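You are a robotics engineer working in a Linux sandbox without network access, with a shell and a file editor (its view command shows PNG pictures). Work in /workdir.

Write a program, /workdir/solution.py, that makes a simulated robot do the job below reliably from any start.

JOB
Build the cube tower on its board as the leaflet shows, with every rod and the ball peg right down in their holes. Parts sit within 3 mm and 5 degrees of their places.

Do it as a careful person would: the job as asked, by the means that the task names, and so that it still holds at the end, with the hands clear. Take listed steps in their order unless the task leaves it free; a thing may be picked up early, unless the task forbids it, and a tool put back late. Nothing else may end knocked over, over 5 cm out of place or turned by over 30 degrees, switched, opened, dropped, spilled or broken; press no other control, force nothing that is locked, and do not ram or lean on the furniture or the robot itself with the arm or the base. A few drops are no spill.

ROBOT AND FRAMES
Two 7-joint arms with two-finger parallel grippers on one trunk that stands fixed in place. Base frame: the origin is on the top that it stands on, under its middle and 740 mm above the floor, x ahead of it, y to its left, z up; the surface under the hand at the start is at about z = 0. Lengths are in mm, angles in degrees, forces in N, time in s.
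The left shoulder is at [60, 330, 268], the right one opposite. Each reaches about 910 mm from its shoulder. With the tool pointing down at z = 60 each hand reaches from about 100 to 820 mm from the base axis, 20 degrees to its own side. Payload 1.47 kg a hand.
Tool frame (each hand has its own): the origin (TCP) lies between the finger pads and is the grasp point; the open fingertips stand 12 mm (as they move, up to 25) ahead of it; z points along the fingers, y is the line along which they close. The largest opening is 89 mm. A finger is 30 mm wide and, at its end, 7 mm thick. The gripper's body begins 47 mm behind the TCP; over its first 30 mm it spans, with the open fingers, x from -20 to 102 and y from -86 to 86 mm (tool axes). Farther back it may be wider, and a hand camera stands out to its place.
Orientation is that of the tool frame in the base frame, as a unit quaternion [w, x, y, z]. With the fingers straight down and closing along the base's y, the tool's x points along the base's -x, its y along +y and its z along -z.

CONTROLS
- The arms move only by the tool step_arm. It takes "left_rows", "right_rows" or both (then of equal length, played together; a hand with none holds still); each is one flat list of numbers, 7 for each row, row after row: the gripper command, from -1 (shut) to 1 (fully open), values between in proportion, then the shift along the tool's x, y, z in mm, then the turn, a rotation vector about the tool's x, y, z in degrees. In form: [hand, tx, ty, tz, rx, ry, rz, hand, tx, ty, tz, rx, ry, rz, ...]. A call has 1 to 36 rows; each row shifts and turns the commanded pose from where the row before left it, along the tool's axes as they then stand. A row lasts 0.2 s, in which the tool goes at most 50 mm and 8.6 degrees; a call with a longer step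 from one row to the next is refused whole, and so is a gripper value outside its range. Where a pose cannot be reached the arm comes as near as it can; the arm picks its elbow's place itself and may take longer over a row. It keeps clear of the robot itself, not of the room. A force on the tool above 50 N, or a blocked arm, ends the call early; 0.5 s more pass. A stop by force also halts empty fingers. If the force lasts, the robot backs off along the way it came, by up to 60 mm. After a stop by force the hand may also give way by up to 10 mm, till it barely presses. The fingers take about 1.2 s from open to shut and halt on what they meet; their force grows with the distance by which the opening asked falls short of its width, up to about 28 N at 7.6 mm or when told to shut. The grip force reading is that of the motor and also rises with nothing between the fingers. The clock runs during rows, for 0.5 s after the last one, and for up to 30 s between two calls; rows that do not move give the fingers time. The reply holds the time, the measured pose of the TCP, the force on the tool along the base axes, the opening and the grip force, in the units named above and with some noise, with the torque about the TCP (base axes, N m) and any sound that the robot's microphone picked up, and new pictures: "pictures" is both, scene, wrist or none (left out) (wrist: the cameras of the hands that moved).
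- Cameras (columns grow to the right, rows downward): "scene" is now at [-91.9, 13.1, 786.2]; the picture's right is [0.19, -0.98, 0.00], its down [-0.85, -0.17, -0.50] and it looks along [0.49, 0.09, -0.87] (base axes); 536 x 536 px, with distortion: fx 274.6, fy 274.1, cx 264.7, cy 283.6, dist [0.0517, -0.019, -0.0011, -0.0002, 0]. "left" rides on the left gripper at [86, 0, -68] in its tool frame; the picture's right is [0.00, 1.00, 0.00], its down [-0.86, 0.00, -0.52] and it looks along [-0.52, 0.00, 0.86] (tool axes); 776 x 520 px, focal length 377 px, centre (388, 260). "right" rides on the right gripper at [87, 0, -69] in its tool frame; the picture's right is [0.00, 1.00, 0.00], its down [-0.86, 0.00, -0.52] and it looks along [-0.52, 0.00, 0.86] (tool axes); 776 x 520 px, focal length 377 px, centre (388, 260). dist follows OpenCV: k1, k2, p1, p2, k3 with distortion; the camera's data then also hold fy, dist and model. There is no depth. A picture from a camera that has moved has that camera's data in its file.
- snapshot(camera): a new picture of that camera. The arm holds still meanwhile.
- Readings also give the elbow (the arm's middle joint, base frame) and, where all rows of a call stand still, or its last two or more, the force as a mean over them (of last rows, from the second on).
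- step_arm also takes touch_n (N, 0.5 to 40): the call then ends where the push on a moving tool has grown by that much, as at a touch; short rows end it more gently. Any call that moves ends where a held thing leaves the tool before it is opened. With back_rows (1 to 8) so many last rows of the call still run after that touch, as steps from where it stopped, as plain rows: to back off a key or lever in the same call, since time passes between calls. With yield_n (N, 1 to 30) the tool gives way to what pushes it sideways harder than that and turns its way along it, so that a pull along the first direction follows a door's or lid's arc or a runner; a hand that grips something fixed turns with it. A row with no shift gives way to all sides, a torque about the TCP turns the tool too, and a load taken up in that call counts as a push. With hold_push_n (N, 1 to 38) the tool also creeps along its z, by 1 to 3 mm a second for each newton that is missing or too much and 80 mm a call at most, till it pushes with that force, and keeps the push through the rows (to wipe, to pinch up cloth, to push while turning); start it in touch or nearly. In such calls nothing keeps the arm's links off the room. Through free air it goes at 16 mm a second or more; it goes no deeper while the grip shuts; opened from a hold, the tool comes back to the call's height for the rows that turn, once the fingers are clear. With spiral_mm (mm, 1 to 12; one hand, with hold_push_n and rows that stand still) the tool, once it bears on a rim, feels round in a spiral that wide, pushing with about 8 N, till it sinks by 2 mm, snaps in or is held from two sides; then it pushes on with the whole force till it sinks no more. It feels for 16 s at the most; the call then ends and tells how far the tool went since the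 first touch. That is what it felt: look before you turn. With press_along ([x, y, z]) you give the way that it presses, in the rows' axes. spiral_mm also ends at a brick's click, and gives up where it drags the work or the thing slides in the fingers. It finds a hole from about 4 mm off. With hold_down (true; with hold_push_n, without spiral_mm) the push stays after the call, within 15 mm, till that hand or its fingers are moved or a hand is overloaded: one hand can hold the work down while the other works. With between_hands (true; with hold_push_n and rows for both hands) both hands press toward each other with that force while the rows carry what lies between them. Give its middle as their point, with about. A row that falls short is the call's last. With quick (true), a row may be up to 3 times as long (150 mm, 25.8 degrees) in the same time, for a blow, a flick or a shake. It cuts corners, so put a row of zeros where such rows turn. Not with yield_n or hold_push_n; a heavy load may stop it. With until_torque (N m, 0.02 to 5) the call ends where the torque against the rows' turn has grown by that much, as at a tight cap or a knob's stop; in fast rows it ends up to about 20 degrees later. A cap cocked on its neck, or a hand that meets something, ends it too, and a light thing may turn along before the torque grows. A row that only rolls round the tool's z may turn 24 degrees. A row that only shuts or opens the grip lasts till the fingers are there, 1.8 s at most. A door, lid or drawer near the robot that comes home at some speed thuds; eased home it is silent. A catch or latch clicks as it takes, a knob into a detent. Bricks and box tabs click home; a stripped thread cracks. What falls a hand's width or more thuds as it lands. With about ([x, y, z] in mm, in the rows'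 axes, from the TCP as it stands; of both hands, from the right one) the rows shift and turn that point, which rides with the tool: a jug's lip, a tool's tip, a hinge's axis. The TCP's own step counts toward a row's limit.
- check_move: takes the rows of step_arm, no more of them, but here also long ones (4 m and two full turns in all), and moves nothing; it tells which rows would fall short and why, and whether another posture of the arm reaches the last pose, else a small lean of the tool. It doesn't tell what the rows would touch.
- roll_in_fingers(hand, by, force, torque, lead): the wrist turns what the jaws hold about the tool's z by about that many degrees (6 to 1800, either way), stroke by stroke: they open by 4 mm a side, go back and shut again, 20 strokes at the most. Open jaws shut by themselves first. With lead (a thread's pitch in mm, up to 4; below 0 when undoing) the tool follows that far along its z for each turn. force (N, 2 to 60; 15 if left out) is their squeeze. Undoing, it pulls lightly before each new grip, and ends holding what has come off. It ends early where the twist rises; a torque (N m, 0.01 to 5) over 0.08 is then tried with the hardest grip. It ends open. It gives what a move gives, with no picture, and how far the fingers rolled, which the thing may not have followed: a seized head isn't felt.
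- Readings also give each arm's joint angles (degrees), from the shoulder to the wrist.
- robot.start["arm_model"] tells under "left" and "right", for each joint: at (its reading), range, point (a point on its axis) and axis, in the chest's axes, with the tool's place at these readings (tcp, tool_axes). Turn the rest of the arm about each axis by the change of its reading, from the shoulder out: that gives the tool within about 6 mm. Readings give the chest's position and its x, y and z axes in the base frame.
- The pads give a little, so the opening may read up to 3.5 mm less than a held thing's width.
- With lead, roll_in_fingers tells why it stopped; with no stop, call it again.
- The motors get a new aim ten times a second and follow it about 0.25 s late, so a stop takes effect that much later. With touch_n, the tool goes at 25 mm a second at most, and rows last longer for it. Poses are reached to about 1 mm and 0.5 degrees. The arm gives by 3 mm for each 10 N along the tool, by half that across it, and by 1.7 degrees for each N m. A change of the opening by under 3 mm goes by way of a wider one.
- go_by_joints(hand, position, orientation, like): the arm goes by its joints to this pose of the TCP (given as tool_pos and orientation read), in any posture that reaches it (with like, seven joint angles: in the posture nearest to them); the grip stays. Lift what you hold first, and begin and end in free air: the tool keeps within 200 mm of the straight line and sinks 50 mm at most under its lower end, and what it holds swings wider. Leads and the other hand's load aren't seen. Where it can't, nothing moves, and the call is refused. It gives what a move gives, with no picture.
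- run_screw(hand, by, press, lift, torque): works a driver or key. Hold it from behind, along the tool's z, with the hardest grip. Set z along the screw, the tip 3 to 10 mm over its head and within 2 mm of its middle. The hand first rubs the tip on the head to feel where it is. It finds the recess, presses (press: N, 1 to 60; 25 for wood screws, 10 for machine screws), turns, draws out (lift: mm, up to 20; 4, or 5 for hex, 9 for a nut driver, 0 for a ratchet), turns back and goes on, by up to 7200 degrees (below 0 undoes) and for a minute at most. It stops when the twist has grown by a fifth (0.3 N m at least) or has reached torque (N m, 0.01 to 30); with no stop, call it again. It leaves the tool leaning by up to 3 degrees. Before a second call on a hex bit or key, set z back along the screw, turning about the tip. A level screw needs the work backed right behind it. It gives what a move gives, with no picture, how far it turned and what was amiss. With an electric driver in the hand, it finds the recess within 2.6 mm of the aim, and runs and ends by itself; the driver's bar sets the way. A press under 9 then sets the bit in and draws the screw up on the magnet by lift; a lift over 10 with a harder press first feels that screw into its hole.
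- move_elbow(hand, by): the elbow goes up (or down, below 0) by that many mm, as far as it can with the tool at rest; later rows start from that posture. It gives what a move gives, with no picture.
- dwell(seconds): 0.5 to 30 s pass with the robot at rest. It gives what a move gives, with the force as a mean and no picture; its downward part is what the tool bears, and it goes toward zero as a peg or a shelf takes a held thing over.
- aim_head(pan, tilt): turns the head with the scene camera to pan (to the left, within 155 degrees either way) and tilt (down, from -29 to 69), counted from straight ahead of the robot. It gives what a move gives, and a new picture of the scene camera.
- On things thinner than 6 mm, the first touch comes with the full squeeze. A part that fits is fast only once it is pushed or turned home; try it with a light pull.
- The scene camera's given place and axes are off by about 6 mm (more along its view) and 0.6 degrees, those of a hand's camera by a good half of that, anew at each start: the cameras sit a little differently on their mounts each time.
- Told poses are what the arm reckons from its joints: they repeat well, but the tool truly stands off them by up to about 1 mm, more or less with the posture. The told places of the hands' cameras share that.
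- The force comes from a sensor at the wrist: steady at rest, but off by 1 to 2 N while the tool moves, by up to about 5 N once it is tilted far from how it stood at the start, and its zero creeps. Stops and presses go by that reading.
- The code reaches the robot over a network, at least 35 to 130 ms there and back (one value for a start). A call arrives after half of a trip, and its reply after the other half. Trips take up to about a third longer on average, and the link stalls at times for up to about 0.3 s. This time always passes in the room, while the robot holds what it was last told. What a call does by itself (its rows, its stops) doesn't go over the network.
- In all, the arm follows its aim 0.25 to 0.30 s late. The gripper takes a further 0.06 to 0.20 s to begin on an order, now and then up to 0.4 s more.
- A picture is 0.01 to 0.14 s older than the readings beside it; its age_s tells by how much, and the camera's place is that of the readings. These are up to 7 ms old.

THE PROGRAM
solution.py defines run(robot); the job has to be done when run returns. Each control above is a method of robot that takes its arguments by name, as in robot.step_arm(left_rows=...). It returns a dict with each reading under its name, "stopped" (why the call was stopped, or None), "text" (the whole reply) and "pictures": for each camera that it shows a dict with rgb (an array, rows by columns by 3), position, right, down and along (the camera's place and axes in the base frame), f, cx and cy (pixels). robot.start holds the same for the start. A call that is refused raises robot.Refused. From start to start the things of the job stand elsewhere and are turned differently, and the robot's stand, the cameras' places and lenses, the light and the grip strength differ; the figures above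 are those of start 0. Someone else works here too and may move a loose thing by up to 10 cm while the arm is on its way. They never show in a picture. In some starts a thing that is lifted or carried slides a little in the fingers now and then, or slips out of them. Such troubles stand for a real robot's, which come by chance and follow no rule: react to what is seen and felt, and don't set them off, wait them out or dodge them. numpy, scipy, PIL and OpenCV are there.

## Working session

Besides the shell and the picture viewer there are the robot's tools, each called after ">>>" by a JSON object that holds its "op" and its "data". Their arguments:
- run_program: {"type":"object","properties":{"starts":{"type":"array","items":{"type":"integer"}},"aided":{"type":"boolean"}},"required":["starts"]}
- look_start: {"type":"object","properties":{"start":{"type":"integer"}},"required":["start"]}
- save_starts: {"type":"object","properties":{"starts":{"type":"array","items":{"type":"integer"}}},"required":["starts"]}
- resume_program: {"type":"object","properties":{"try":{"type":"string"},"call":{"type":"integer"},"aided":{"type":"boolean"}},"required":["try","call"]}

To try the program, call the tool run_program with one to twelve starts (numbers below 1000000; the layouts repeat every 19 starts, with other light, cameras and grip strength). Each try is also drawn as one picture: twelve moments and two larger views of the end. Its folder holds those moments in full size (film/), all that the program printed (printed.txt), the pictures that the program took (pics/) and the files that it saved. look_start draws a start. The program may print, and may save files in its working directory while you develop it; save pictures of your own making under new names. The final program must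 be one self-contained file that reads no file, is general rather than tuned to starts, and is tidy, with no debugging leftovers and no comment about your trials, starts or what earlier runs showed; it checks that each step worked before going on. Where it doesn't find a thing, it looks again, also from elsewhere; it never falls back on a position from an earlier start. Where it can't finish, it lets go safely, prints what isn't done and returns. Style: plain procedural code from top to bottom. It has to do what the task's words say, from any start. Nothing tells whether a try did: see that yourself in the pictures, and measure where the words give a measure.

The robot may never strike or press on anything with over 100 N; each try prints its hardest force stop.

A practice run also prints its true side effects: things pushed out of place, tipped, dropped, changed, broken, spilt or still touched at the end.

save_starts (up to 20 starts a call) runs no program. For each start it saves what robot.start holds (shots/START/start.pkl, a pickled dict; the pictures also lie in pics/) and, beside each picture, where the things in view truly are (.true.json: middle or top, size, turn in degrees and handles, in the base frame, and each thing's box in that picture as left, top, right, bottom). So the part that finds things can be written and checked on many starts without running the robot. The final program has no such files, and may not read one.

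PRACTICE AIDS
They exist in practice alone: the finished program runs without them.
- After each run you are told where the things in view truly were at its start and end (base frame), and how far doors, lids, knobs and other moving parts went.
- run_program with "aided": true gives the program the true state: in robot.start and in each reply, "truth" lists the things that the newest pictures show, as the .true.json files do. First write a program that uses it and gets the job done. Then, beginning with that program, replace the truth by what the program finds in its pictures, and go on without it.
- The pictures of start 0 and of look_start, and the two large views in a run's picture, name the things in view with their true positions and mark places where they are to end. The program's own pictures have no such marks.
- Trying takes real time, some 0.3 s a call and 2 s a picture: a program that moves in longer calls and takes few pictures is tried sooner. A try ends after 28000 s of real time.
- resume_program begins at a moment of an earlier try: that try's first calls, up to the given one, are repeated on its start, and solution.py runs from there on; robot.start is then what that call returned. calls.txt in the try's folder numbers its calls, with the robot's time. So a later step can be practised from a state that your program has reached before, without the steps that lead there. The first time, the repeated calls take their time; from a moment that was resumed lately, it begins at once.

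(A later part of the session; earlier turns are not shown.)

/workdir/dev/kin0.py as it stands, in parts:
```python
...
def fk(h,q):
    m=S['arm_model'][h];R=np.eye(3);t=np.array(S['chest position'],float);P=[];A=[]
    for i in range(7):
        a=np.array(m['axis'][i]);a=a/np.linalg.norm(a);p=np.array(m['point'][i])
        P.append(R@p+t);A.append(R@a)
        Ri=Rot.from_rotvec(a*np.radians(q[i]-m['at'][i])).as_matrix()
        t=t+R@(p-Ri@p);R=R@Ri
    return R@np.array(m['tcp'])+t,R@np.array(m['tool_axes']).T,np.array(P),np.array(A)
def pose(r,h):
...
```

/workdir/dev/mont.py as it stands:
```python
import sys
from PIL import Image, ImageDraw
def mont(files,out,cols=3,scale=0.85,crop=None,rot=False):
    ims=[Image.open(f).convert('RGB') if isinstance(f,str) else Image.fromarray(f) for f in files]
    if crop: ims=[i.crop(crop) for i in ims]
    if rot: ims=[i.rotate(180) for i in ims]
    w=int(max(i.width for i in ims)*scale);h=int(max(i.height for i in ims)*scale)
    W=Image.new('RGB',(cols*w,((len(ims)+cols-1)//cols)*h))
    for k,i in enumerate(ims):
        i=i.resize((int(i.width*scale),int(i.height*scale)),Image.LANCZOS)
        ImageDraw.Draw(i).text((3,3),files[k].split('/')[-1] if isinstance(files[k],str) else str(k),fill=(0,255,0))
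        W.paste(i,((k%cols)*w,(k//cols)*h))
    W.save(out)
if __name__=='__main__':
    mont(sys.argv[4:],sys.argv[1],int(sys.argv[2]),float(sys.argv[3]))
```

View /workdir/v/a.png

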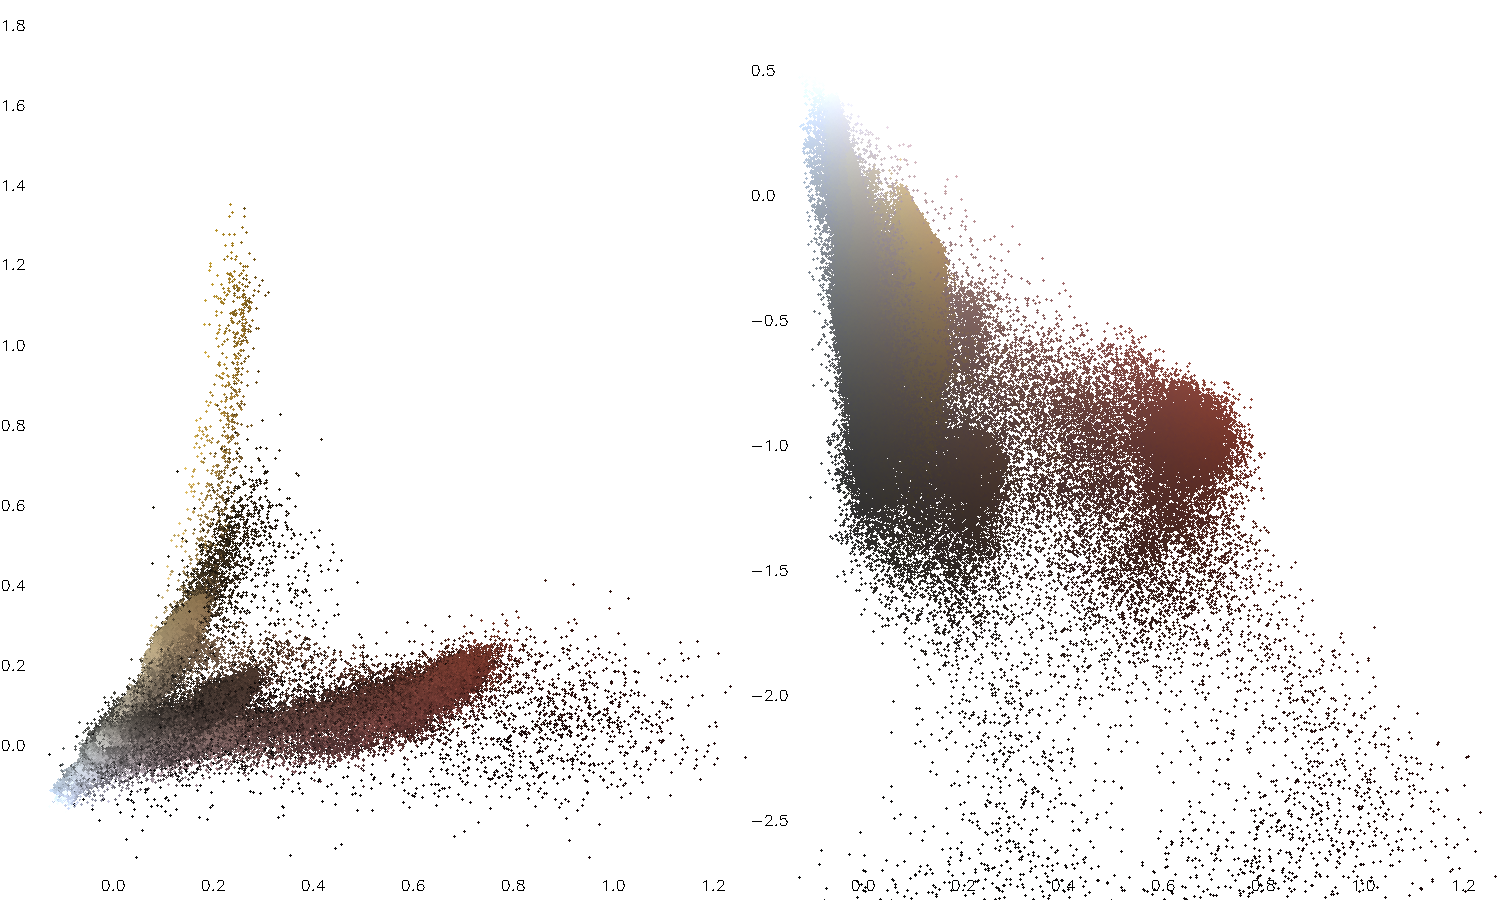

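```bash
cd /workdir; mkdir -p src; cat > src/10_base.py <<'E'
"""Builds the cube tower of the leaflet on its board, with two arms and their hand cameras.

Lengths are in mm, angles in degrees, forces in N. A pose is a 4 x 4 matrix in the base frame.
"""
from itertools import product
from types import SimpleNamespace

import cv2
import numpy as np
from scipy.optimize import least_squares
from scipy.spatial.transform import Rotation

# ---------------------------------------------------------------- the kit and the leaflet

HANDS = ("left", "right")
SIDE = {"left": 1, "right": -1}
UP = np.array([0.0, 0.0, 1.0])

BOARD_HALF = np.array([90.0, 90.0, 10.0])
BOARD_HOLES = np.array([(x, y, 10.0) for x in (-50, 0, 50) for y in (-50, 0, 50)])
RACK_HALF = np.array([66.0, 40.0, 10.0])
RACK_HOLES = np.array([(x, y, 10.0) for x in (-44, 0, 44) for y in (-22, 22)])
CUBES = {"cube": [0.0], "brown": [-50.0, 50.0], "red": [-50.0, 0.0, 50.0]}  # along a part's x
CUBE_HALF, ROD_HALF, ROD_RADIUS, BALL_RADIUS, PEG_REACH = 14.0, 24.0, 5.0, 12.0, 30.0
HOLE_DEPTH, RACK_DEPTH, HOLE_RADIUS, CHAMFER = 11.0, 12.0, 5.2, 1.2
LEAFLET_WIDTH, LEAFLET_HEIGHT, LEAFLET_SLOPE = 420.0, 320.0, 55.0

# The leaflet's steps: the part, its places (x, y) on the board, the height of its middle (of
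# the peg: its ball's) above the table, and the direction of a link.
STEPS = [
    ("rod", [(50, 50), (50, -50), (-50, 50), (-50, -50)], 33.0, 0),
    ("brown", [(50, 0), (-50, 0)], 60.0, 90),
    ("rod", [(50, 50), (50, -50), (-50, 50), (-50, -50)], 87.0, 0),
    ("red", [(0, 50), (0, -50)], 114.0, 0),
    ("rod", [(0, 50), (0, -50)], 141.0, 0),
    ("red", [(0, 0)], 168.0, 90),
    ("rod", [(0, 0)], 195.0, 0),
    ("cube", [(0, 0)], 222.0, 0),
    ("peg", [(0, 0)], 255.0, 0),
]
NAMES = {"rod": "rod", "brown": "brown link", "red": "red link", "cube": "cube", "peg": "ball peg"}


class Trouble(Exception):
    """A step that did not work and may be tried again."""


# ---------------------------------------------------------------- geometry

def pose(position=(0, 0, 0), turn=(0, 0, 0)):
    """The pose at this position, turned by this rotation vector."""
    T = np.eye(4)
    T[:3, :3] = Rotation.from_rotvec(np.array(turn, float), degrees=True).as_matrix()
    T[:3, 3] = position
    return T


def inverse(T):
    return np.linalg.inv(T)


def apply(T, points):
    return np.asarray(points, float) @ T[:3, :3].T + T[:3, 3]


def shifted(T, by):
    return pose(by) @ T


def turn_between(A, B):
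    """The rotation vector, in the base axes, that turns pose A to pose B."""
    turn = B[..., :3, :3] @ np.swapaxes(A[..., :3, :3], -1, -2)
    return Rotation.from_matrix(turn).as_rotvec(degrees=True)


def between(A, B, share):
    """The pose this share of the straight way from A to B."""
    T = pose(turn=turn_between(A, B) * share) @ A
    T[:3, 3] = A[:3, 3] + (B[:3, 3] - A[:3, 3]) * share
    return T


def distance(A, B):
    return np.linalg.norm(A[:3, 3] - B[:3, 3])


def heading(vector):
    return np.degrees(np.arctan2(vector[1], vector[0]))


def unit(vectors):
    return vectors / np.maximum(np.linalg.norm(vectors, axis=-1, keepdims=True), 1e-9)


def angle_between(a, b):
    return np.degrees(np.arccos(np.clip(unit(a) @ unit(b), -1, 1)))


def pointing_down(position, yaw, lean=0.0):
    """A tool pose with the camera's side toward yaw; a lean above 0 lowers the camera."""
    return pose(position, (0, 0, yaw)) @ pose(turn=(180, 0, 0)) @ pose(turn=(0, -lean, 0))


def ring(count):
    angles = np.linspace(0, 2 * np.pi, count, endpoint=False)
    return np.stack([np.cos(angles), np.sin(angles), 0 * angles], 1)


E
cat > dev/lib.py <<'E'
import glob,pickle,json,sys,numpy as np,cv2
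sys.path.insert(0,'/workdir/dev')
from mont import mont
def source(upto=99):
    return ''.join(open(f).read() for f in sorted(glob.glob('/workdir/src/*.py')) if int(f.split('/')[-1][:2])<=upto)
def load(g,upto=99):
    for f in sorted(glob.glob('/workdir/src/*.py')):
        if int(f.split('/')[-1][:2])<=upto: exec(compile(open(f).read(),f,'exec'),g)
def shot(i): return pickle.load(open(f'/workdir/shots/{i}/start.pkl','rb'))
def truth(i):
    return json.load(open(f'/workdir/shots/{i}/pics/000_scene.true.json'))['things']
E
cat > dev/t_wall.py <<'E'
from lib import *
load(globals(),10)
for i in range(19):
    c=shot(i)['pictures']['scene']
    xs=np.arange(-100,1000,3.);ys=np.arange(-850,850,3.)
    X,Y=np.meshgrid(xs,ys,indexing='ij')
    def ortho(z):
        P=np.stack([X,Y,0*X+z],-1)-c['position']
        R=np.array([c['right'],c['down'],c['along']]);Q=(P@R.T).reshape(-1,3)
        K=np.array([[c['f'],0,c['cx']],[0,c['fy'],c['cy']],[0,0,1]])
        uv,_=cv2.projectPoints(Q,np.zeros(3),np.zeros(3),K,c['dist']);uv=uv.reshape(*X.shape,2).astype(np.float32)
        return np.log(cv2.remap(c['rgb'],uv[...,0],uv[...,1],cv2.INTER_LINEAR,borderMode=cv2.BORDER_REPLICATE)+6.)
    o=ortho(20);mid=(X>100)&(X<550)&(abs(Y)<400);o=o-np.median(o[mid],0)
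    b=o[...,1]-o[...,2];a=o[...,0]-o[...,1]
    wood=((b>0.14)&(b>a)&(b<0.7)).astype(np.float32)
    inn=cv2.blur(wood,(58,58));out=(cv2.blur(wood,(80,80))*6400-cv2.blur(wood,(62,62))*62*62)/(6400-62*62)
    s=inn-out;k=np.unravel_index(s.argmax(),s.shape)
    l=ortho(0).mean(2)
    r=np.minimum(np.roll(l,8,1),np.roll(l,-8,1))-l
    py=np.median(r[(xs>200)&(xs<740)],0)
    r=np.minimum(np.roll(l,10,0),np.roll(l,-10,0))-l
    px=np.percentile(r[:,abs(ys-Y[k])<580],70,axis=1)
    m=(ys>400)&(ys<820);m2=(ys<-400)&(ys>-820);m3=(xs>650)&(xs<950)
    def best(p,m,v):
        j=np.argmax(p*m);q=p*m;q[max(0,j-8):j+9]=0
        return v[j],round(p[j],2),round(q.max(),2)
    print(i,X[k],Y[k],round(s.max(),2),*best(py,m,ys),'|',*best(py,m2,ys),'|',*best(px,m3,xs))
E
cd dev; python3 t_wall.py
```

```text
0 335.0 20.0 1.0 626.0 0.34 0.0 | -595.0 0.67 0.0 | 812.0 0.2 0.0
1 344.0 26.0 0.98 -850.0 -0.18 -0.0 | -586.0 0.78 -0.0 | 812.0 0.21 0.01
2 296.0 -88.0 0.99 503.0 0.28 -0.0 | -694.0 0.37 -0.0 | 743.0 0.05 0.0
3 338.0 -82.0 0.99 524.0 0.44 -0.0 | -694.0 0.61 -0.0 | 806.0 0.18 0.01
4 344.0 -79.0 0.94 527.0 0.47 -0.0 | -694.0 0.43 0.0 | 815.0 0.2 0.0
5 335.0 -121.0 1.0 476.0 0.5 -0.0 | -715.0 0.63 -0.0 | 800.0 0.15 0.0
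6 290.0 -121.0 1.0 479.0 0.47 -0.0 | -718.0 0.53 -0.0 | 749.0 0.23 0.01
7 338.0 -25.0 0.98 587.0 0.42 -0.0 | -850.0 -0.03 -0.0 | 812.0 0.14 0.01
8 329.0 23.0 0.99 632.0 0.27 -0.0 | -586.0 0.47 -0.0 | 803.0 0.14 -0.0
9 341.0 -76.0 0.99 524.0 0.38 -0.0 | -682.0 0.62 -0.0 | 794.0 0.12 0.01
10 329.0 -88.0 0.99 509.0 0.4 -0.0 | -697.0 0.44 -0.0 | 740.0 0.01 0.01
11 329.0 -73.0 0.99 515.0 0.48 -0.0 | -676.0 0.98 -0.0 | 791.0 0.2 0.0
12 350.0 -73.0 0.93 536.0 0.41 -0.0 | -682.0 0.51 0.0 | 815.0 0.12 -0.0
13 338.0 122.0 0.99 545.0 0.0 -0.0 | -481.0 0.88 -0.0 | 806.0 0.26 0.0
14 341.0 -82.0 0.98 515.0 0.53 -0.0 | -688.0 0.7 -0.0 | 809.0 0.17 0.0
15 287.0 -133.0 1.0 464.0 0.47 -0.0 | -736.0 0.39 -0.0 | 746.0 0.14 0.0
16 338.0 -127.0 0.97 473.0 0.46 -0.0 | -742.0 0.51 -0.0 | 806.0 0.06 0.01
17 332.0 -82.0 0.99 512.0 0.4 -0.0 | -688.0 0.38 -0.0 | 770.0 0.07 0.02
18 287.0 -19.0 1.0 587.0 0.42 -0.0 | -619.0 0.59 -0.0 | 746.0 0.15 0.0
```

```bash
cd /workdir; cat > src/20_room.py <<'E'
# ---------------------------------------------------------------- shapes, for keeping clear

def thing(kind, T, **more):
    return SimpleNamespace(kind=kind, T=T, **more)


def block(T, half, rounding=0.0, margin=2.0):
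    """An obstacle: a box grown by rounding, which the robot stays off by margin."""
    return T, np.array(half, float), rounding, margin


def blocks_of(item):
    kind, T = item.kind, item.T
    if kind in CUBES:
        bar = block(T, (CUBES[kind][-1], 0, 0), ROD_RADIUS)
        return [block(T @ pose((x, 0, 0)), [CUBE_HALF] * 3) for x in CUBES[kind]] + [bar]
    if kind == "rod":
        return [block(T, (1.5, 1.5, ROD_HALF - 3.5), 3.5)]
    if kind == "peg":
        return [block(T, (0, 0, 0), BALL_RADIUS), block(T @ pose((0, 0, -15)), (0, 0, 10), 5)]
    if kind == "leaflet":
        middle = T @ pose((0, LEAFLET_HEIGHT / 2, -10))
        stand = pose(apply(T, (0, LEAFLET_HEIGHT, 0)) * (1, 1, 0), (0, 0, heading(T[:3, 0])))
        return [block(middle, (LEAFLET_WIDTH / 2, LEAFLET_HEIGHT / 2, 10), margin=6),
                block(stand @ pose((0, -45, 0)), (LEAFLET_WIDTH / 2, 50, 140), margin=6),
                block(stand @ pose((0, -90, 0)), (LEAFLET_WIDTH / 2, 60, 40), margin=6),
                block(stand @ pose((0, 520, 0)), (2000, 500, 2000), margin=0)]
    return [block(T, BOARD_HALF if kind == "board" else RACK_HALF, margin=0.5)]


def balls_of(kind):
    """Spheres (x, y, z, radius) that hold a part, in its own frame."""
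    if kind in CUBES:
        corners = [(x + a, b, c, 10) for x in CUBES[kind] for a, b, c in product((-7, 7), repeat=3)]
        bar = [(x, 0, 0, 7) for x in np.arange(CUBES[kind][0], CUBES[kind][-1], 12.5)]
        return np.array(corners + bar, float)
    if kind == "rod":
        return np.array([(0, 0, z, 6) for z in np.linspace(-20, 20, 6)], float)
    return np.array([(0, 0, 0, 12), (0, 0, -17, 6), (0, 0, -26, 6)], float)


def fingertip(opening):
    """How far the fingertips stand ahead of the TCP."""
    return np.sqrt(55.0 ** 2 - (opening / 2 - 8.0) ** 2) - 30.0


def finger_balls(opening):
    """Spheres that hold the two fingers, in the tool frame."""
    tip, balls = fingertip(opening), []
    for back, out, radius, xs in ((3.5, 3.7, 3.5, (-11.5, -4, 4, 11.5)), (11, 4, 4, (-11, 0, 11)),
                                  (20, 4.5, 4.5, (-11, 0, 11)), (31, 6.5, 6.5, (-9, 0, 9)),
                                  (43, 8, 8, (-8, 8)), (55, 14, 13, (-6, 6)),
                                  (65, 27, 16, (-5, 5))):
        balls += [(x, s * (opening / 2 + out), tip - back, radius) for x in xs for s in (1, -1)]
    return np.array(balls)


def hand_balls(opening, load=None):
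    """Spheres that hold the gripper, its camera and what it carries, in the tool frame."""
    body = [(0, y, -72, 27) for y in (-35, 0, 35)] + [(0, y, -108, 38) for y in (-18, 18)]
    camera = [(x, y, z, 17) for x, z in ((88, -62), (70, -68), (80, -90)) for y in (-11, 11)]
    balls = [finger_balls(opening), body, camera, [(52, 0, -112, 22), (0, 0, -150, 46)]]
    if load is not None:
        own = balls_of(load.kind)
        balls.append(np.c_[apply(load.T, own[:, :3]), own[:, 3]])
    return np.vstack(balls)


# Spheres that hold an arm at zero angles: link, x, y (outward) and z from the shoulder, radius.
ARM_BALLS = np.array([
    (1, 0, 0, -210, 52), (1, 0, 0, -140, 50), (1, 0, 0, -70, 50), (1, 0, 0, 0, 54),
    (2, 0, -70, 0, 50), (2, 0, -72, 65, 48), (2, 0, -70, 125, 48), (2, 0, 0, 170, 52),
    (3, 15, 0, 230, 50), (3, 52, 0, 293, 54),
    (4, 52, 72, 293, 50), (4, 10, 72, 335, 50), (4, -25, 65, 380, 48), (4, -25, 0, 410, 52),
    (5, -25, 0, 480, 48), (5, -25, 40, 560, 42), (5, -25, 60, 635, 42),
    (6, -25, 0, 635, 45), (6, -101, 0, 635, 50), (6, -101, 0, 690, 47)], float)


def gaps(centres, radii, blocks):
    """For each set of spheres (N, K, 3), the least gap beyond the margin to each block."""
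    least = np.empty((len(centres), len(blocks)))
    for k, (T, half, rounding, margin) in enumerate(blocks):
        out = np.abs((centres - T[:3, 3]) @ T[:3, :3]) - half
        apart = np.linalg.norm(np.maximum(out, 0), axis=-1) + np.minimum(out.max(-1), 0)
        least[:, k] = (apart - radii).min(1) - rounding - margin
    return least


def obstacles(job, hand, without=None):
    """The table, the wall, the robot's mast and other arm, and all known things."""
    blocks = [block(pose((0, 0, -500)), (3000, 3000, 500), margin=0.3),
              block(pose((0, job.wall + 500, 0)), (3000, 500, 3000), margin=10),
              block(pose(), (0, 0, 60), 58, margin=6), block(pose(), (0, 0, 900), 40, margin=6),
              block(pose((35, 0, 230)), (35, 25, 30), margin=6)]
    other = HANDS[1 - HANDS.index(hand)]
    centres, radii, _ = robot_balls(job.arm[other], joints(job, other)[None], 89.0)
    blocks += [block(pose(c), (0, 0, 0), r, margin=20) for c, r in zip(centres[0], radii) if r > 15]
    for item in job.things + job.built:
        if item is not without:
            blocks += blocks_of(item)
    return blocks + job.unseen


def hand_gaps(poses, opening, blocks, load=None):
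    """For each tool pose, the least gap between the hand and each block."""
    balls = hand_balls(opening, load)
    centres = balls[:, :3] @ np.swapaxes(poses[:, :3, :3], 1, 2) + poses[:, None, :3, 3]
    return gaps(centres, balls[:, 3], blocks)


E
cat > src/30_arm.py <<'E'
# ---------------------------------------------------------------- the arm's joints

def new_arm(start, hand):
    """An arm's joint axes, tool pose and spheres at zero angles, and its running state."""
    model = start["arm_model"][hand]
    chest = np.array(start["chest position"], float)
    tool = pose(chest + model["tcp"])
    tool[:3, :3] = Rotation.from_matrix(np.transpose(model["tool_axes"])).as_matrix()
    arm = SimpleNamespace(axes=unit(np.array(model["axis"], float)), tool=tool,
                          points=chest + model["point"], limits=np.array(model["range"], float))
    links = link_poses(arm, -np.array([model["at"]], float))[0]
    arm.axes = np.array([links[k, :3, :3] @ arm.axes[k] for k in range(7)])
    arm.points = np.array([apply(links[k], arm.points[k]) for k in range(7)])
    arm.tool = links[7] @ tool
    arm.shoulder = arm.points[0]
    arm.balls = arm.shoulder + ARM_BALLS[:, 1:4] * (1, SIDE[hand], 1)
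    arm.aim = read_pose(start, hand)
    arm.opening, arm.load = 89.0, None
    arm.mount = inverse(arm.aim) @ told_camera(start["pictures"][hand])
    arm.camera_fix = np.eye(4)
    return arm


def link_poses(arm, q):
    """How each of the eight links is displaced at these joint angles (N, 7)."""
    links = np.tile(np.eye(4), (len(q), 8, 1, 1))
    for k in range(7):
        step = np.tile(np.eye(4), (len(q), 1, 1))
        step[:, :3, :3] = Rotation.from_rotvec(q[:, k, None] * arm.axes[k], degrees=True).as_matrix()
        step[:, :3, 3] = arm.points[k] - step[:, :3, :3] @ arm.points[k]
        links[:, k + 1] = links[:, k] @ step
    return links


def forward(arm, q):
    """Tool poses and Jacobians (per radian; a radian of turn counts as 150 mm)."""
    links = link_poses(arm, q)
    tools = links[:, 7] @ arm.tool
    axes = np.einsum("nkij,kj->nki", links[:, :7, :3, :3], arm.axes)
    points = np.einsum("nkij,kj->nki", links[:, :7, :3, :3], arm.points) + links[:, :7, :3, 3]
    sweep = np.cross(axes, tools[:, None, :3, 3] - points)
    return tools, np.swapaxes(np.concatenate([sweep, 150 * axes], 2), 1, 2)


def follow(arm, q, goal, free=1.0):
    """Where the joints go, by least motion, as the tool moves to goal; and whether it arrives."""
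    q = np.array(q, float)
    for _ in range(60):
        tools, J = forward(arm, q)
        miss = np.c_[goal[:3, 3] - tools[:, :3, 3], 150 * np.radians(turn_between(tools, goal))]
        arrived = np.linalg.norm(miss, axis=1) < 0.1
        if arrived.all():
            break
        J = J * free
        Jt = np.swapaxes(J, 1, 2)
        step = np.degrees(Jt @ np.linalg.solve(J @ Jt + 4 * np.eye(6), miss[..., None]))[..., 0]
        q += step * np.minimum(1, 10 / (np.abs(step).max(1, keepdims=True) + 1e-9))
    return q, arrived


def postures(arm, goal):
    """Joint angles that reach goal: elbow up, and swung by steps to either side."""
    wrist = apply(goal, (0, 0, -245))
    bearing = heading(wrist - arm.shoulder)
    q = np.array([[bearing * arm.axes[0, 2], -10, 0, 130, 0, 60, 0]])
    upright = forward(arm, q)[0][0]
    q[0, 6] = turn_between(upright, pointing_down((0, 0, 0), heading(np.cross(goal[:3, 1], -UP))))[2]
    q[0, 6] *= -arm.axes[6, 2]
    q, arrived = follow(arm, q, goal, free=np.array([1, 1, 0.05, 1, 1, 1, 1]))
    if not arrived[0]:
        return np.empty((0, 7))
    found = [q]
    q = np.repeat(q, 2, 0)
    way = np.linalg.svd(forward(arm, q)[1])[2][0, -1] * np.array([[1], [-1]])
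    for _ in range(6):
        q, arrived = follow(arm, q + 24 * way, goal)
        found.append(q[arrived])
        slack = np.linalg.svd(forward(arm, q)[1])[2][:, -1]
        way = slack * np.sign((slack * way).sum(1, keepdims=True))
    found = np.vstack(found)
    found[:, ::2] = (found[:, ::2] + 180) % 360 - 180
    return found


def robot_balls(arm, q, opening, load=None):
    """Centres (N, K, 3), radii and link numbers of the spheres of an arm and its hand."""
    hand = hand_balls(opening, load)
    points = np.vstack([arm.balls, apply(arm.tool, hand[:, :3])])
    number = np.r_[ARM_BALLS[:, 0], np.full(len(hand), 7)].astype(int)
    links = link_poses(arm, q)[:, number]
    centres = np.einsum("nkij,kj->nki", links[..., :3, :3], points) + links[..., :3, 3]
    return centres, np.r_[ARM_BALLS[:, 4], hand[:, 3]], number


def arm_gaps(arm, q, opening, blocks):
    """For each posture, the least gap of the arm's links to the room, and of the hand to them."""
    centres, radii, number = robot_balls(arm, q, opening)
    moving, inner, outer = (number > 1) & (number < 7), number < 3, number > 4
    room = gaps(centres[:, moving], radii[moving], blocks).min(1)
    apart = np.linalg.norm(centres[:, inner, None] - centres[:, None, outer], axis=-1)
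    return np.minimum(room, (apart - radii[inner, None] - radii[outer]).min((1, 2)) - 8)


def joint_room(arm, q):
    """How far each posture is from a joint's end, or from a straight wrist or elbow."""
    ends = np.minimum(q - arm.limits[:, 0], arm.limits[:, 1] - q).min(1)
    return np.minimum.reduce([ends - 2, np.abs(q[:, 5]) - 8, q[:, 3] - 35])


def line(start, goal, spacing=20.0):
    """Poses along the straight way from start to goal, both included."""
    length = max(distance(start, goal), 3 * np.linalg.norm(turn_between(start, goal)))
    return [between(start, goal, s) for s in np.linspace(0, 1, int(length / spacing) + 2)]


def trace(arm, q, poses, opening, blocks):
    """Postures q carried along poses: where they end, and how much room they had on the way."""
    steps, arrived = [], np.ones(len(q), bool)
    for T in poses:
        q, there = follow(arm, q, T)
        steps.append(q)
        arrived &= there
    steps = np.vstack(steps)
    room = np.minimum(arm_gaps(arm, steps, opening, blocks), 2 * joint_room(arm, steps))
    return q, np.where(arrived, room.reshape(len(poses), -1).min(0), -1e3)


def best_posture(job, hand, poses, opening, blocks):
    """The roomiest joint angles at the first pose from which the arm can follow the others."""
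    arm = job.arm[hand]
    q = postures(arm, poses[0])
    q = q[joint_room(arm, q) > 0]
    if not len(q):
        return None, np.inf
    room = trace(arm, q, poses, opening, blocks)[1]
    cost = np.maximum(0, 30 - room) + 0.05 * (np.abs(q[:, 2]) + np.abs(q[:, 4]))
    cost[room <= 0] = np.inf
    k = cost.argmin()
    return (q[k], cost[k]) if np.isfinite(cost[k]) else (None, np.inf)


def swing_room(arm, start, end, blocks):
    """The least gap on the way by the joints between two postures."""
    share = np.linspace(0, 1, int(np.abs(end - start).max() / 2.5) + 3)[:, None]
    q = start + (end - start) * share
    tools = forward(arm, q)[0]
    places = tools[:, :3, 3]
    bulge = np.linalg.norm(places - places[0] - share * (places[-1] - places[0]), axis=1).max()
    sag = min(places[0, 2], places[-1, 2]) - places[:, 2].min()
    hand = hand_gaps(tools, arm.opening, blocks, arm.load).min(1)
    ends = min(hand[0], hand[-1], 12) - 12
    hand = hand[1:-1] - 12 - ends
    return min(hand.min() + 0.5, arm_gaps(arm, q, arm.opening, blocks).min(), 170 - bulge, 40 - sag)


def plan_way(job, hand, goal, posture, floor):
    """A way to goal: up, across by the joints with the TCP above floor, and down; or None."""
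    arm, blocks = job.arm[hand], obstacles(job, hand)
    now, random = joints(job, hand), np.random.default_rng(0)
    ends = []
    for height in floor + np.array([0, 30, 60, 100, 150, 210, 280]):
        raised = [shifted(T, UP * max(0, height - T[2, 3])) for T in (arm.aim, goal)]
        first, room_up = trace(arm, now[None], line(arm.aim, raised[0]), arm.opening, blocks)
        last, room_down = trace(arm, posture[None], line(goal, raised[1]), arm.opening, blocks)
        room_now = trace(arm, now[None], [arm.aim], arm.opening, blocks)[1][0]
        descent = hand_gaps(np.array(line(raised[1], goal)), arm.opening, blocks, arm.load).min()
        tops = hand_gaps(np.array(raised), arm.opening, blocks, arm.load).min()
        if room_up[0] < min(0, room_now - 2) or min(room_down[0], descent) < 0 or tops < 8:
            continue
        if swing_room(arm, first[0], last[0], blocks) >= min(0, room_now - 2):
            return raised[0], [last[0]]
        ends.append((raised[0], first[0], last[0]))
    for spread, (top, first, last), _ in product((8, 16, 30), ends[::-1][:3], range(25)):
        via = (first + last) / 2 + random.normal(0, spread, 7)
        if joint_room(arm, via[None])[0] > 0 and swing_room(arm, first, via, blocks) >= 0 \
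                and swing_room(arm, via, last, blocks) >= 0:
            return top, [via, last]
    return None


E
cat > src/40_move.py <<'E'
# ---------------------------------------------------------------- moving

def read_pose(reading, hand):
    w, x, y, z = reading[hand + "_orientation"]
    return pose(reading[hand + "_tool_pos"], Rotation.from_quat([x, y, z, w]).as_rotvec(degrees=True))


def tool_pose(job, hand):
    return read_pose(job.reading, hand)


def joints(job, hand):
    return np.array(job.reading[hand + "_joint angles"], float)


def opening_now(job, hand):
    return job.reading[hand + "_opening"]


def after_move(job, hand, start, goal):
    """Keeps track of the commanded pose. True if a touch ended the move; other stops raise."""
    arm, reached = job.arm[hand], tool_pose(job, hand)
    stop = job.reading["stopped"] or ""
    if "as much as was asked" in stop:
        way = goal[:3, 3] - start[:3, 3]
        arm.aim = between(start, goal, (reached[:3, 3] - start[:3, 3]) @ way / (way @ way))
        return True
    if stop or any("out of reach" in key for key in job.reading):
        arm.aim = reached
        raise Trouble(stop or "the %s arm fell short" % hand)
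    arm.aim = goal
    return False


def glide(job, hand, goal, pace=25.0, **options):
    """Moves straight to goal, by pace mm a row. True if a touch ended the move early."""
    arm = job.arm[hand]
    start, grip = arm.aim, arm.opening / 44.5 - 1
    count = int(np.ceil(max(distance(start, goal) / pace,
                            np.linalg.norm(turn_between(start, goal)) / 7, 1)))
    poses = [between(start, goal, k / count) for k in range(count + 1)] + [goal]
    for first in range(0, count + 1, 36):
        piece = poses[first:first + 37]
        rows = []
        for here, there in zip(piece, piece[1:]):
            step = inverse(here) @ there
            rows += [grip, *step[:3, 3], *turn_between(np.eye(4), step)]
        job.reading = job.robot.step_arm(**{hand + "_rows": [float(v) for v in rows]}, **options)
        if after_move(job, hand, piece[0], piece[-1]):
            return True
    return False


def set_grip(job, hand, opening):
    arm = job.arm[hand]
    if opening != arm.opening:
        arm.opening = opening
        glide(job, hand, arm.aim)


def swing(job, hand, posture):
    """Goes by the joints to this posture."""
    arm = job.arm[hand]
    goal = forward(arm, posture[None])[0][0]
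    x, y, z, w = Rotation.from_matrix(goal[:3, :3]).as_quat()
    try:
        job.reading = job.robot.go_by_joints(
            hand=hand, position=goal[:3, 3].tolist(), like=posture.tolist(),
            orientation=[float(v) for v in (w, x, y, z)])
    except job.robot.Refused as refusal:
        raise Trouble(str(refusal))
    after_move(job, hand, arm.aim, goal)


def travel(job, hand, goal, posture, floor=0.0, **options):
    """Takes the hand round all obstacles to goal, where it stands in this posture."""
    arm = job.arm[hand]
    way = plan_way(job, hand, goal, posture, floor)
    if way is None:
        raise Trouble("no free way for the %s hand" % hand)
    top, stops = way
    if distance(arm.aim, top) > 1:
        glide(job, hand, top)
    for stop in stops:
        swing(job, hand, stop)
    if options or distance(arm.aim, goal) > 0.5:
        glide(job, hand, goal, **options)


def go_to_any(job, hand, goals, **options):
    """Takes the hand to the first of these poses that it can reach with room to spare."""
    arm, blocks = job.arm[hand], obstacles(job, hand)
    choices = []
    for rank, goal in enumerate(goals):
        if hand_gaps(goal[None], arm.opening, blocks, arm.load).min() < 10:
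            continue
        posture, cost = best_posture(job, hand, [goal], arm.opening, blocks)
        if posture is not None:
            choices.append((cost + 3 * rank, rank, posture))
            if cost < 8:
                break
    for _, rank, posture in sorted(choices, key=lambda choice: choice[:2]):
        if plan_way(job, hand, goals[rank], posture, 100) is not None:
            travel(job, hand, goals[rank], posture, 100, **options)
            return True
    return False


def park(job, hand):
    """Puts a hand high on its own side, out of the other's way."""
    side = SIDE[hand]
    y = side * 290 if job.board is None else min(job.board.T[1, 3] + side * 430, job.wall - 170)
    goals = [pointing_down((x, y - side * inward, 340), yaw)
             for inward in (0, 50) for x in (350, 420) for yaw in (0, -side * 60)]
    if min(distance(job.arm[hand].aim, goal) for goal in goals) > 5:
        if not go_to_any(job, hand, goals):
            raise Trouble("the %s hand cannot get out of the way" % hand)


def take_turn(job, hand):
    """Clears the table for this hand."""
    if job.busy != hand:
        park(job, HANDS[1 - HANDS.index(hand)])
        job.busy = hand


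E
cat > src/50_view.py <<'E'
# ---------------------------------------------------------------- pictures

def told_camera(picture):
    T = pose(picture["position"])
    axes = np.transpose([picture["right"], picture["down"], picture["along"]])
    T[:3, :3] = Rotation.from_matrix(axes).as_matrix()
    return T


def table_colour(rgb):
    """The colour of the table, as the common tone of the light, nearly grey pixels."""
    logs = np.log(rgb[::4, ::4].reshape(-1, 3) + 6.0)
    grey = logs[(np.abs(logs[:, 0] - logs[:, 1]) < 0.25) & (logs[:, 1] - logs[:, 2] < 0.3)]
    grey = grey if len(grey) > 100 else logs
    return np.exp(np.median(grey[grey[:, 1] >= np.percentile(grey[:, 1], 40)], 0))


def new_view(picture, fix=np.eye(4), tool=None, opening=None):
    """A picture with its camera, its colours relative to the table's, and the fingers' cover."""
    rgb = cv2.GaussianBlur(picture["rgb"].astype(np.float32), (0, 0), 0.6)
    view = SimpleNamespace(
        told=told_camera(picture), tool=tool, rgb=((rgb + 6) / table_colour(rgb)).astype(np.float32),
        focal=np.array([picture["f"], picture.get("fy", picture["f"])]),
        centre=np.array([picture["cx"], picture["cy"]]) - 0.5, lens=picture.get("dist"))
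    view.T = view.told @ fix
    view.clear = np.ones(rgb.shape[:2], np.float32)
    if tool is not None:
        for ball in finger_balls(opening).reshape(-1, 2, 4).transpose(1, 0, 2):
            for near, far in zip(ball, ball[4:]):
                pass
        for fingers in finger_balls(opening).reshape(-1, 2, 4).transpose(1, 0, 2):
            levels = np.unique(fingers[:, 2])
            for low, high in zip(levels, levels[1:]):
                balls = fingers[(fingers[:, 2] >= low) & (fingers[:, 2] <= high)]
                corners = balls[:, None, :3] + balls[:, None, 3:] * list(product((-1, 1), repeat=3))
                cover(view.clear, project(view, apply(tool, corners.reshape(-1, 3))), 0)
    return view


def cover(mask, pixels, value):
    """Paints the convex hull of these pixels."""
    hull = cv2.convexHull(np.clip(pixels, -4000, 4000).astype(np.float32))
    cv2.fillConvexPoly(mask, np.int32(hull * 8), value, shift=3)


def project(view, points):
    local = (np.asarray(points, float) - view.T[:3, 3]) @ view.T[:3, :3]
    flat = local[..., :2] / np.maximum(local[..., 2:], 1.0)
    if view.lens is not None:
        k1, k2, p1, p2, k3 = view.lens
        x, y = flat[..., 0], flat[..., 1]
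        r = np.minimum(x * x + y * y, 2.5)
        gain = 1 + r * (k1 + r * (k2 + r * k3))
        flat = np.stack([x * gain + 2 * p1 * x * y + p2 * (r + 2 * x * x),
                         y * gain + 2 * p2 * x * y + p1 * (r + 2 * y * y)], -1)
    return flat * view.focal + view.centre


def on_plane(view, pixels, height):
    """Where the rays through these pixels of a hand camera meet the plane at this height."""
    flat = (np.asarray(pixels, float) - view.centre) / view.focal
    rays = np.concatenate([flat, np.ones_like(flat[..., :1])], -1) @ view.T[:3, :3].T
    return view.T[:3, 3] + rays * (height - view.T[2, 3]) / np.minimum(rays[..., 2:], -0.05)


def sample(image, pixels, outside=0.0):
    """The image's values at these pixels (any shape by 2)."""
    flat = np.asarray(pixels, np.float32).reshape(-1, 2)
    padded = np.resize(flat, (len(flat) // 1024 + 1, 1024, 2)) if len(flat) else np.zeros((1, 1, 2), "f")
    values = cv2.remap(image, padded, None, cv2.INTER_LINEAR, borderValue=[outside] * 3)
    return values.reshape(-1, *image.shape[2:])[:len(flat)].reshape(pixels.shape[:-1] + image.shape[2:])


def plane_grid(xs, ys, height):
    return np.stack(np.meshgrid(xs, ys, [height], indexing="ij"), -1)[:, :, 0]


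def material(view, name):
    """How much each pixel looks like wood, red, brown or yellow: from 0 to 1."""
    if not hasattr(view, "materials"):
        logs = np.log(cv2.GaussianBlur(view.rgb, (0, 0), 0.7))
        warm, golden, light = logs[..., 0] - logs[..., 1], logs[..., 1] - logs[..., 2], logs[..., 1]

        def above(values, level, width):
            return np.clip((values - level) / width + 0.5, 0, 1)

        red = above(warm - 0.5 * golden, 0.33, 0.1) * above(warm, 1.3 * golden, 0.1)
        view.materials = {
            "wood": above(golden, 0.14, 0.08) * above(golden, warm, 0.1) * above(-golden, -0.75, 0.1),
            "yellow": above(golden, 0.75, 0.15) * above(light, -1.3, 0.2),
            "red": red,
            "brown": above(-light, 0.75, 0.2) * above(warm, 0.08, 0.06) * above(warm, golden - 0.05, 0.06)
            * (1 - red)}
    return view.materials["brown" if name == "cube" else name]


def hand_view(job, hand):
    """The newest picture of a hand's camera; takes one unless the last move brought it."""
    arm = job.arm[hand]
    reply = job.reading if hand in job.reading["pictures"] else job.robot.snapshot(camera=hand)
    return new_view(reply["pictures"][hand], arm.camera_fix, tool_pose(job, hand),
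                    opening_now(job, hand))


def viewpoint(job, hand, point, reach, yaw, lean):
    """The tool pose that has point at this distance, in the free upper part of the picture."""
    T = pointing_down((0, 0, 0), yaw, lean)
    return shifted(T, np.asarray(point) - apply(T @ job.arm[hand].mount, (0, -0.2 * reach, reach)))


E
python3 - <<'E'
import re
s=open('/workdir/src/50_view.py').read()
s=s.replace("""        for ball in finger_balls(opening).reshape(-1, 2, 4).transpose(1, 0, 2):
            for near, far in zip(ball, ball[4:]):
                pass
""","")
open('/workdir/src/50_view.py','w').write(s)
E
cat > dev/t1.py <<'E'
from lib import *
load(globals())
import time
L=pickle.load(open('../runs/004_start2/log.pkl','rb'))
S=L[0][1];arm=new_arm(S,'left')
print(np.round(arm.mount,2))
for t,r in L:
    if any('leant' in k for k in r):
        c,rad,n=robot_balls(arm,np.array([r['left_joint angles']]),26);print((c[0,:,1]+rad).max())
ims=[]
for t,r in L:
    if t in('4over','4shut','10shut','17over','0shut','16over'):
        h=list(r['pictures'])[0];v=new_view(r['pictures'][h],tool=read_pose(r,h),opening=r[h+'_opening'])
        im=r['pictures'][h]['rgb'].copy();im=np.clip((im/255.)**.6*255,0,255).astype(np.uint8)
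        cs,_=cv2.findContours((v.clear<.5).astype(np.uint8),cv2.RETR_LIST,cv2.CHAIN_APPROX_NONE);cv2.drawContours(im,cs,-1,(0,255,0),1);ims.append(im)
mont(ims,'../v/a.png',3,.85)
t=time.time();q=postures(arm,pointing_down((204,68,54),200,0));print(np.round(q),time.time()-t)
t=time.time();q=postures(arm,pointing_down((163,259,29),-86,25));print(np.round(q),time.time()-t)
E
cd dev; python3 t1.py
```

```text
[[ 0.00e+00 -8.60e-01 -5.20e-01  8.68e+01]
 [ 1.00e+00  0.00e+00  0.00e+00 -3.00e-02]
 [ 0.00e+00 -5.20e-01  8.60e-01 -6.86e+01]
 [ 0.00e+00  0.00e+00  0.00e+00  1.00e+00]]
513.5282246460491
511.2361102332255
[[  61.  -12.    0.  163.   -0.   28.  -99.]
 [  76.  -12.  -17.  163.   -7.   29.  -94.]
 [  46.  -12.   17.  163.    7.   29. -104.]
 [  91.  -13.  -33.  163.  -15.   29.  -88.]
 [  32.  -13.   33.  163.   15.   29. -109.]
 [ 105.  -16.  -48.  162.  -24.   31.  -82.]
 [  18.  -16.   48.  162.   24.   31. -116.]
 [ 117.  -21.  -62.  161.  -35.   34.  -74.]
 [   6.  -21.   62.  161.   35.   34. -124.]
 [ 126.  -30.  -73.  160.  -47.   40.  -65.]
 [  -3.  -30.   73.  160.   47.   40. -133.]
 [ 132.  -42.  -79.  158.  -59.   49.  -57.]
 [  -9.  -42.   79.  158.   59.   49. -141.]] 0.0075588226318359375
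[[ 54. -27.   0. 180. -17.  50. -19.]
 [ 66. -28. -16. 179. -27.  52. -12.]
 [ 42. -28.  17. 180.  -6.  49. -26.]
 [ 78. -30. -33. 179. -36.  56.  -6.]
 [ 31. -30.  33. 180.   6.  49. -33.]
 [ 90. -35. -48. 178. -45.  61.   1.]
 [ 22. -34.  48. 180.  18.  50. -42.]
 [101. -43. -62. 176. -54.  69.   8.]
 [ 14. -41.  62. 179.  31.  54. -50.]
 [109. -55. -72. 175. -62.  80.  14.]
 [  7. -50.  74. 178.  44.  60. -59.]
 [113. -69. -79. 174. -68.  94.  20.]
 [  3. -62.  83. 176.  55.  70. -68.]] 0.007599353790283203
```

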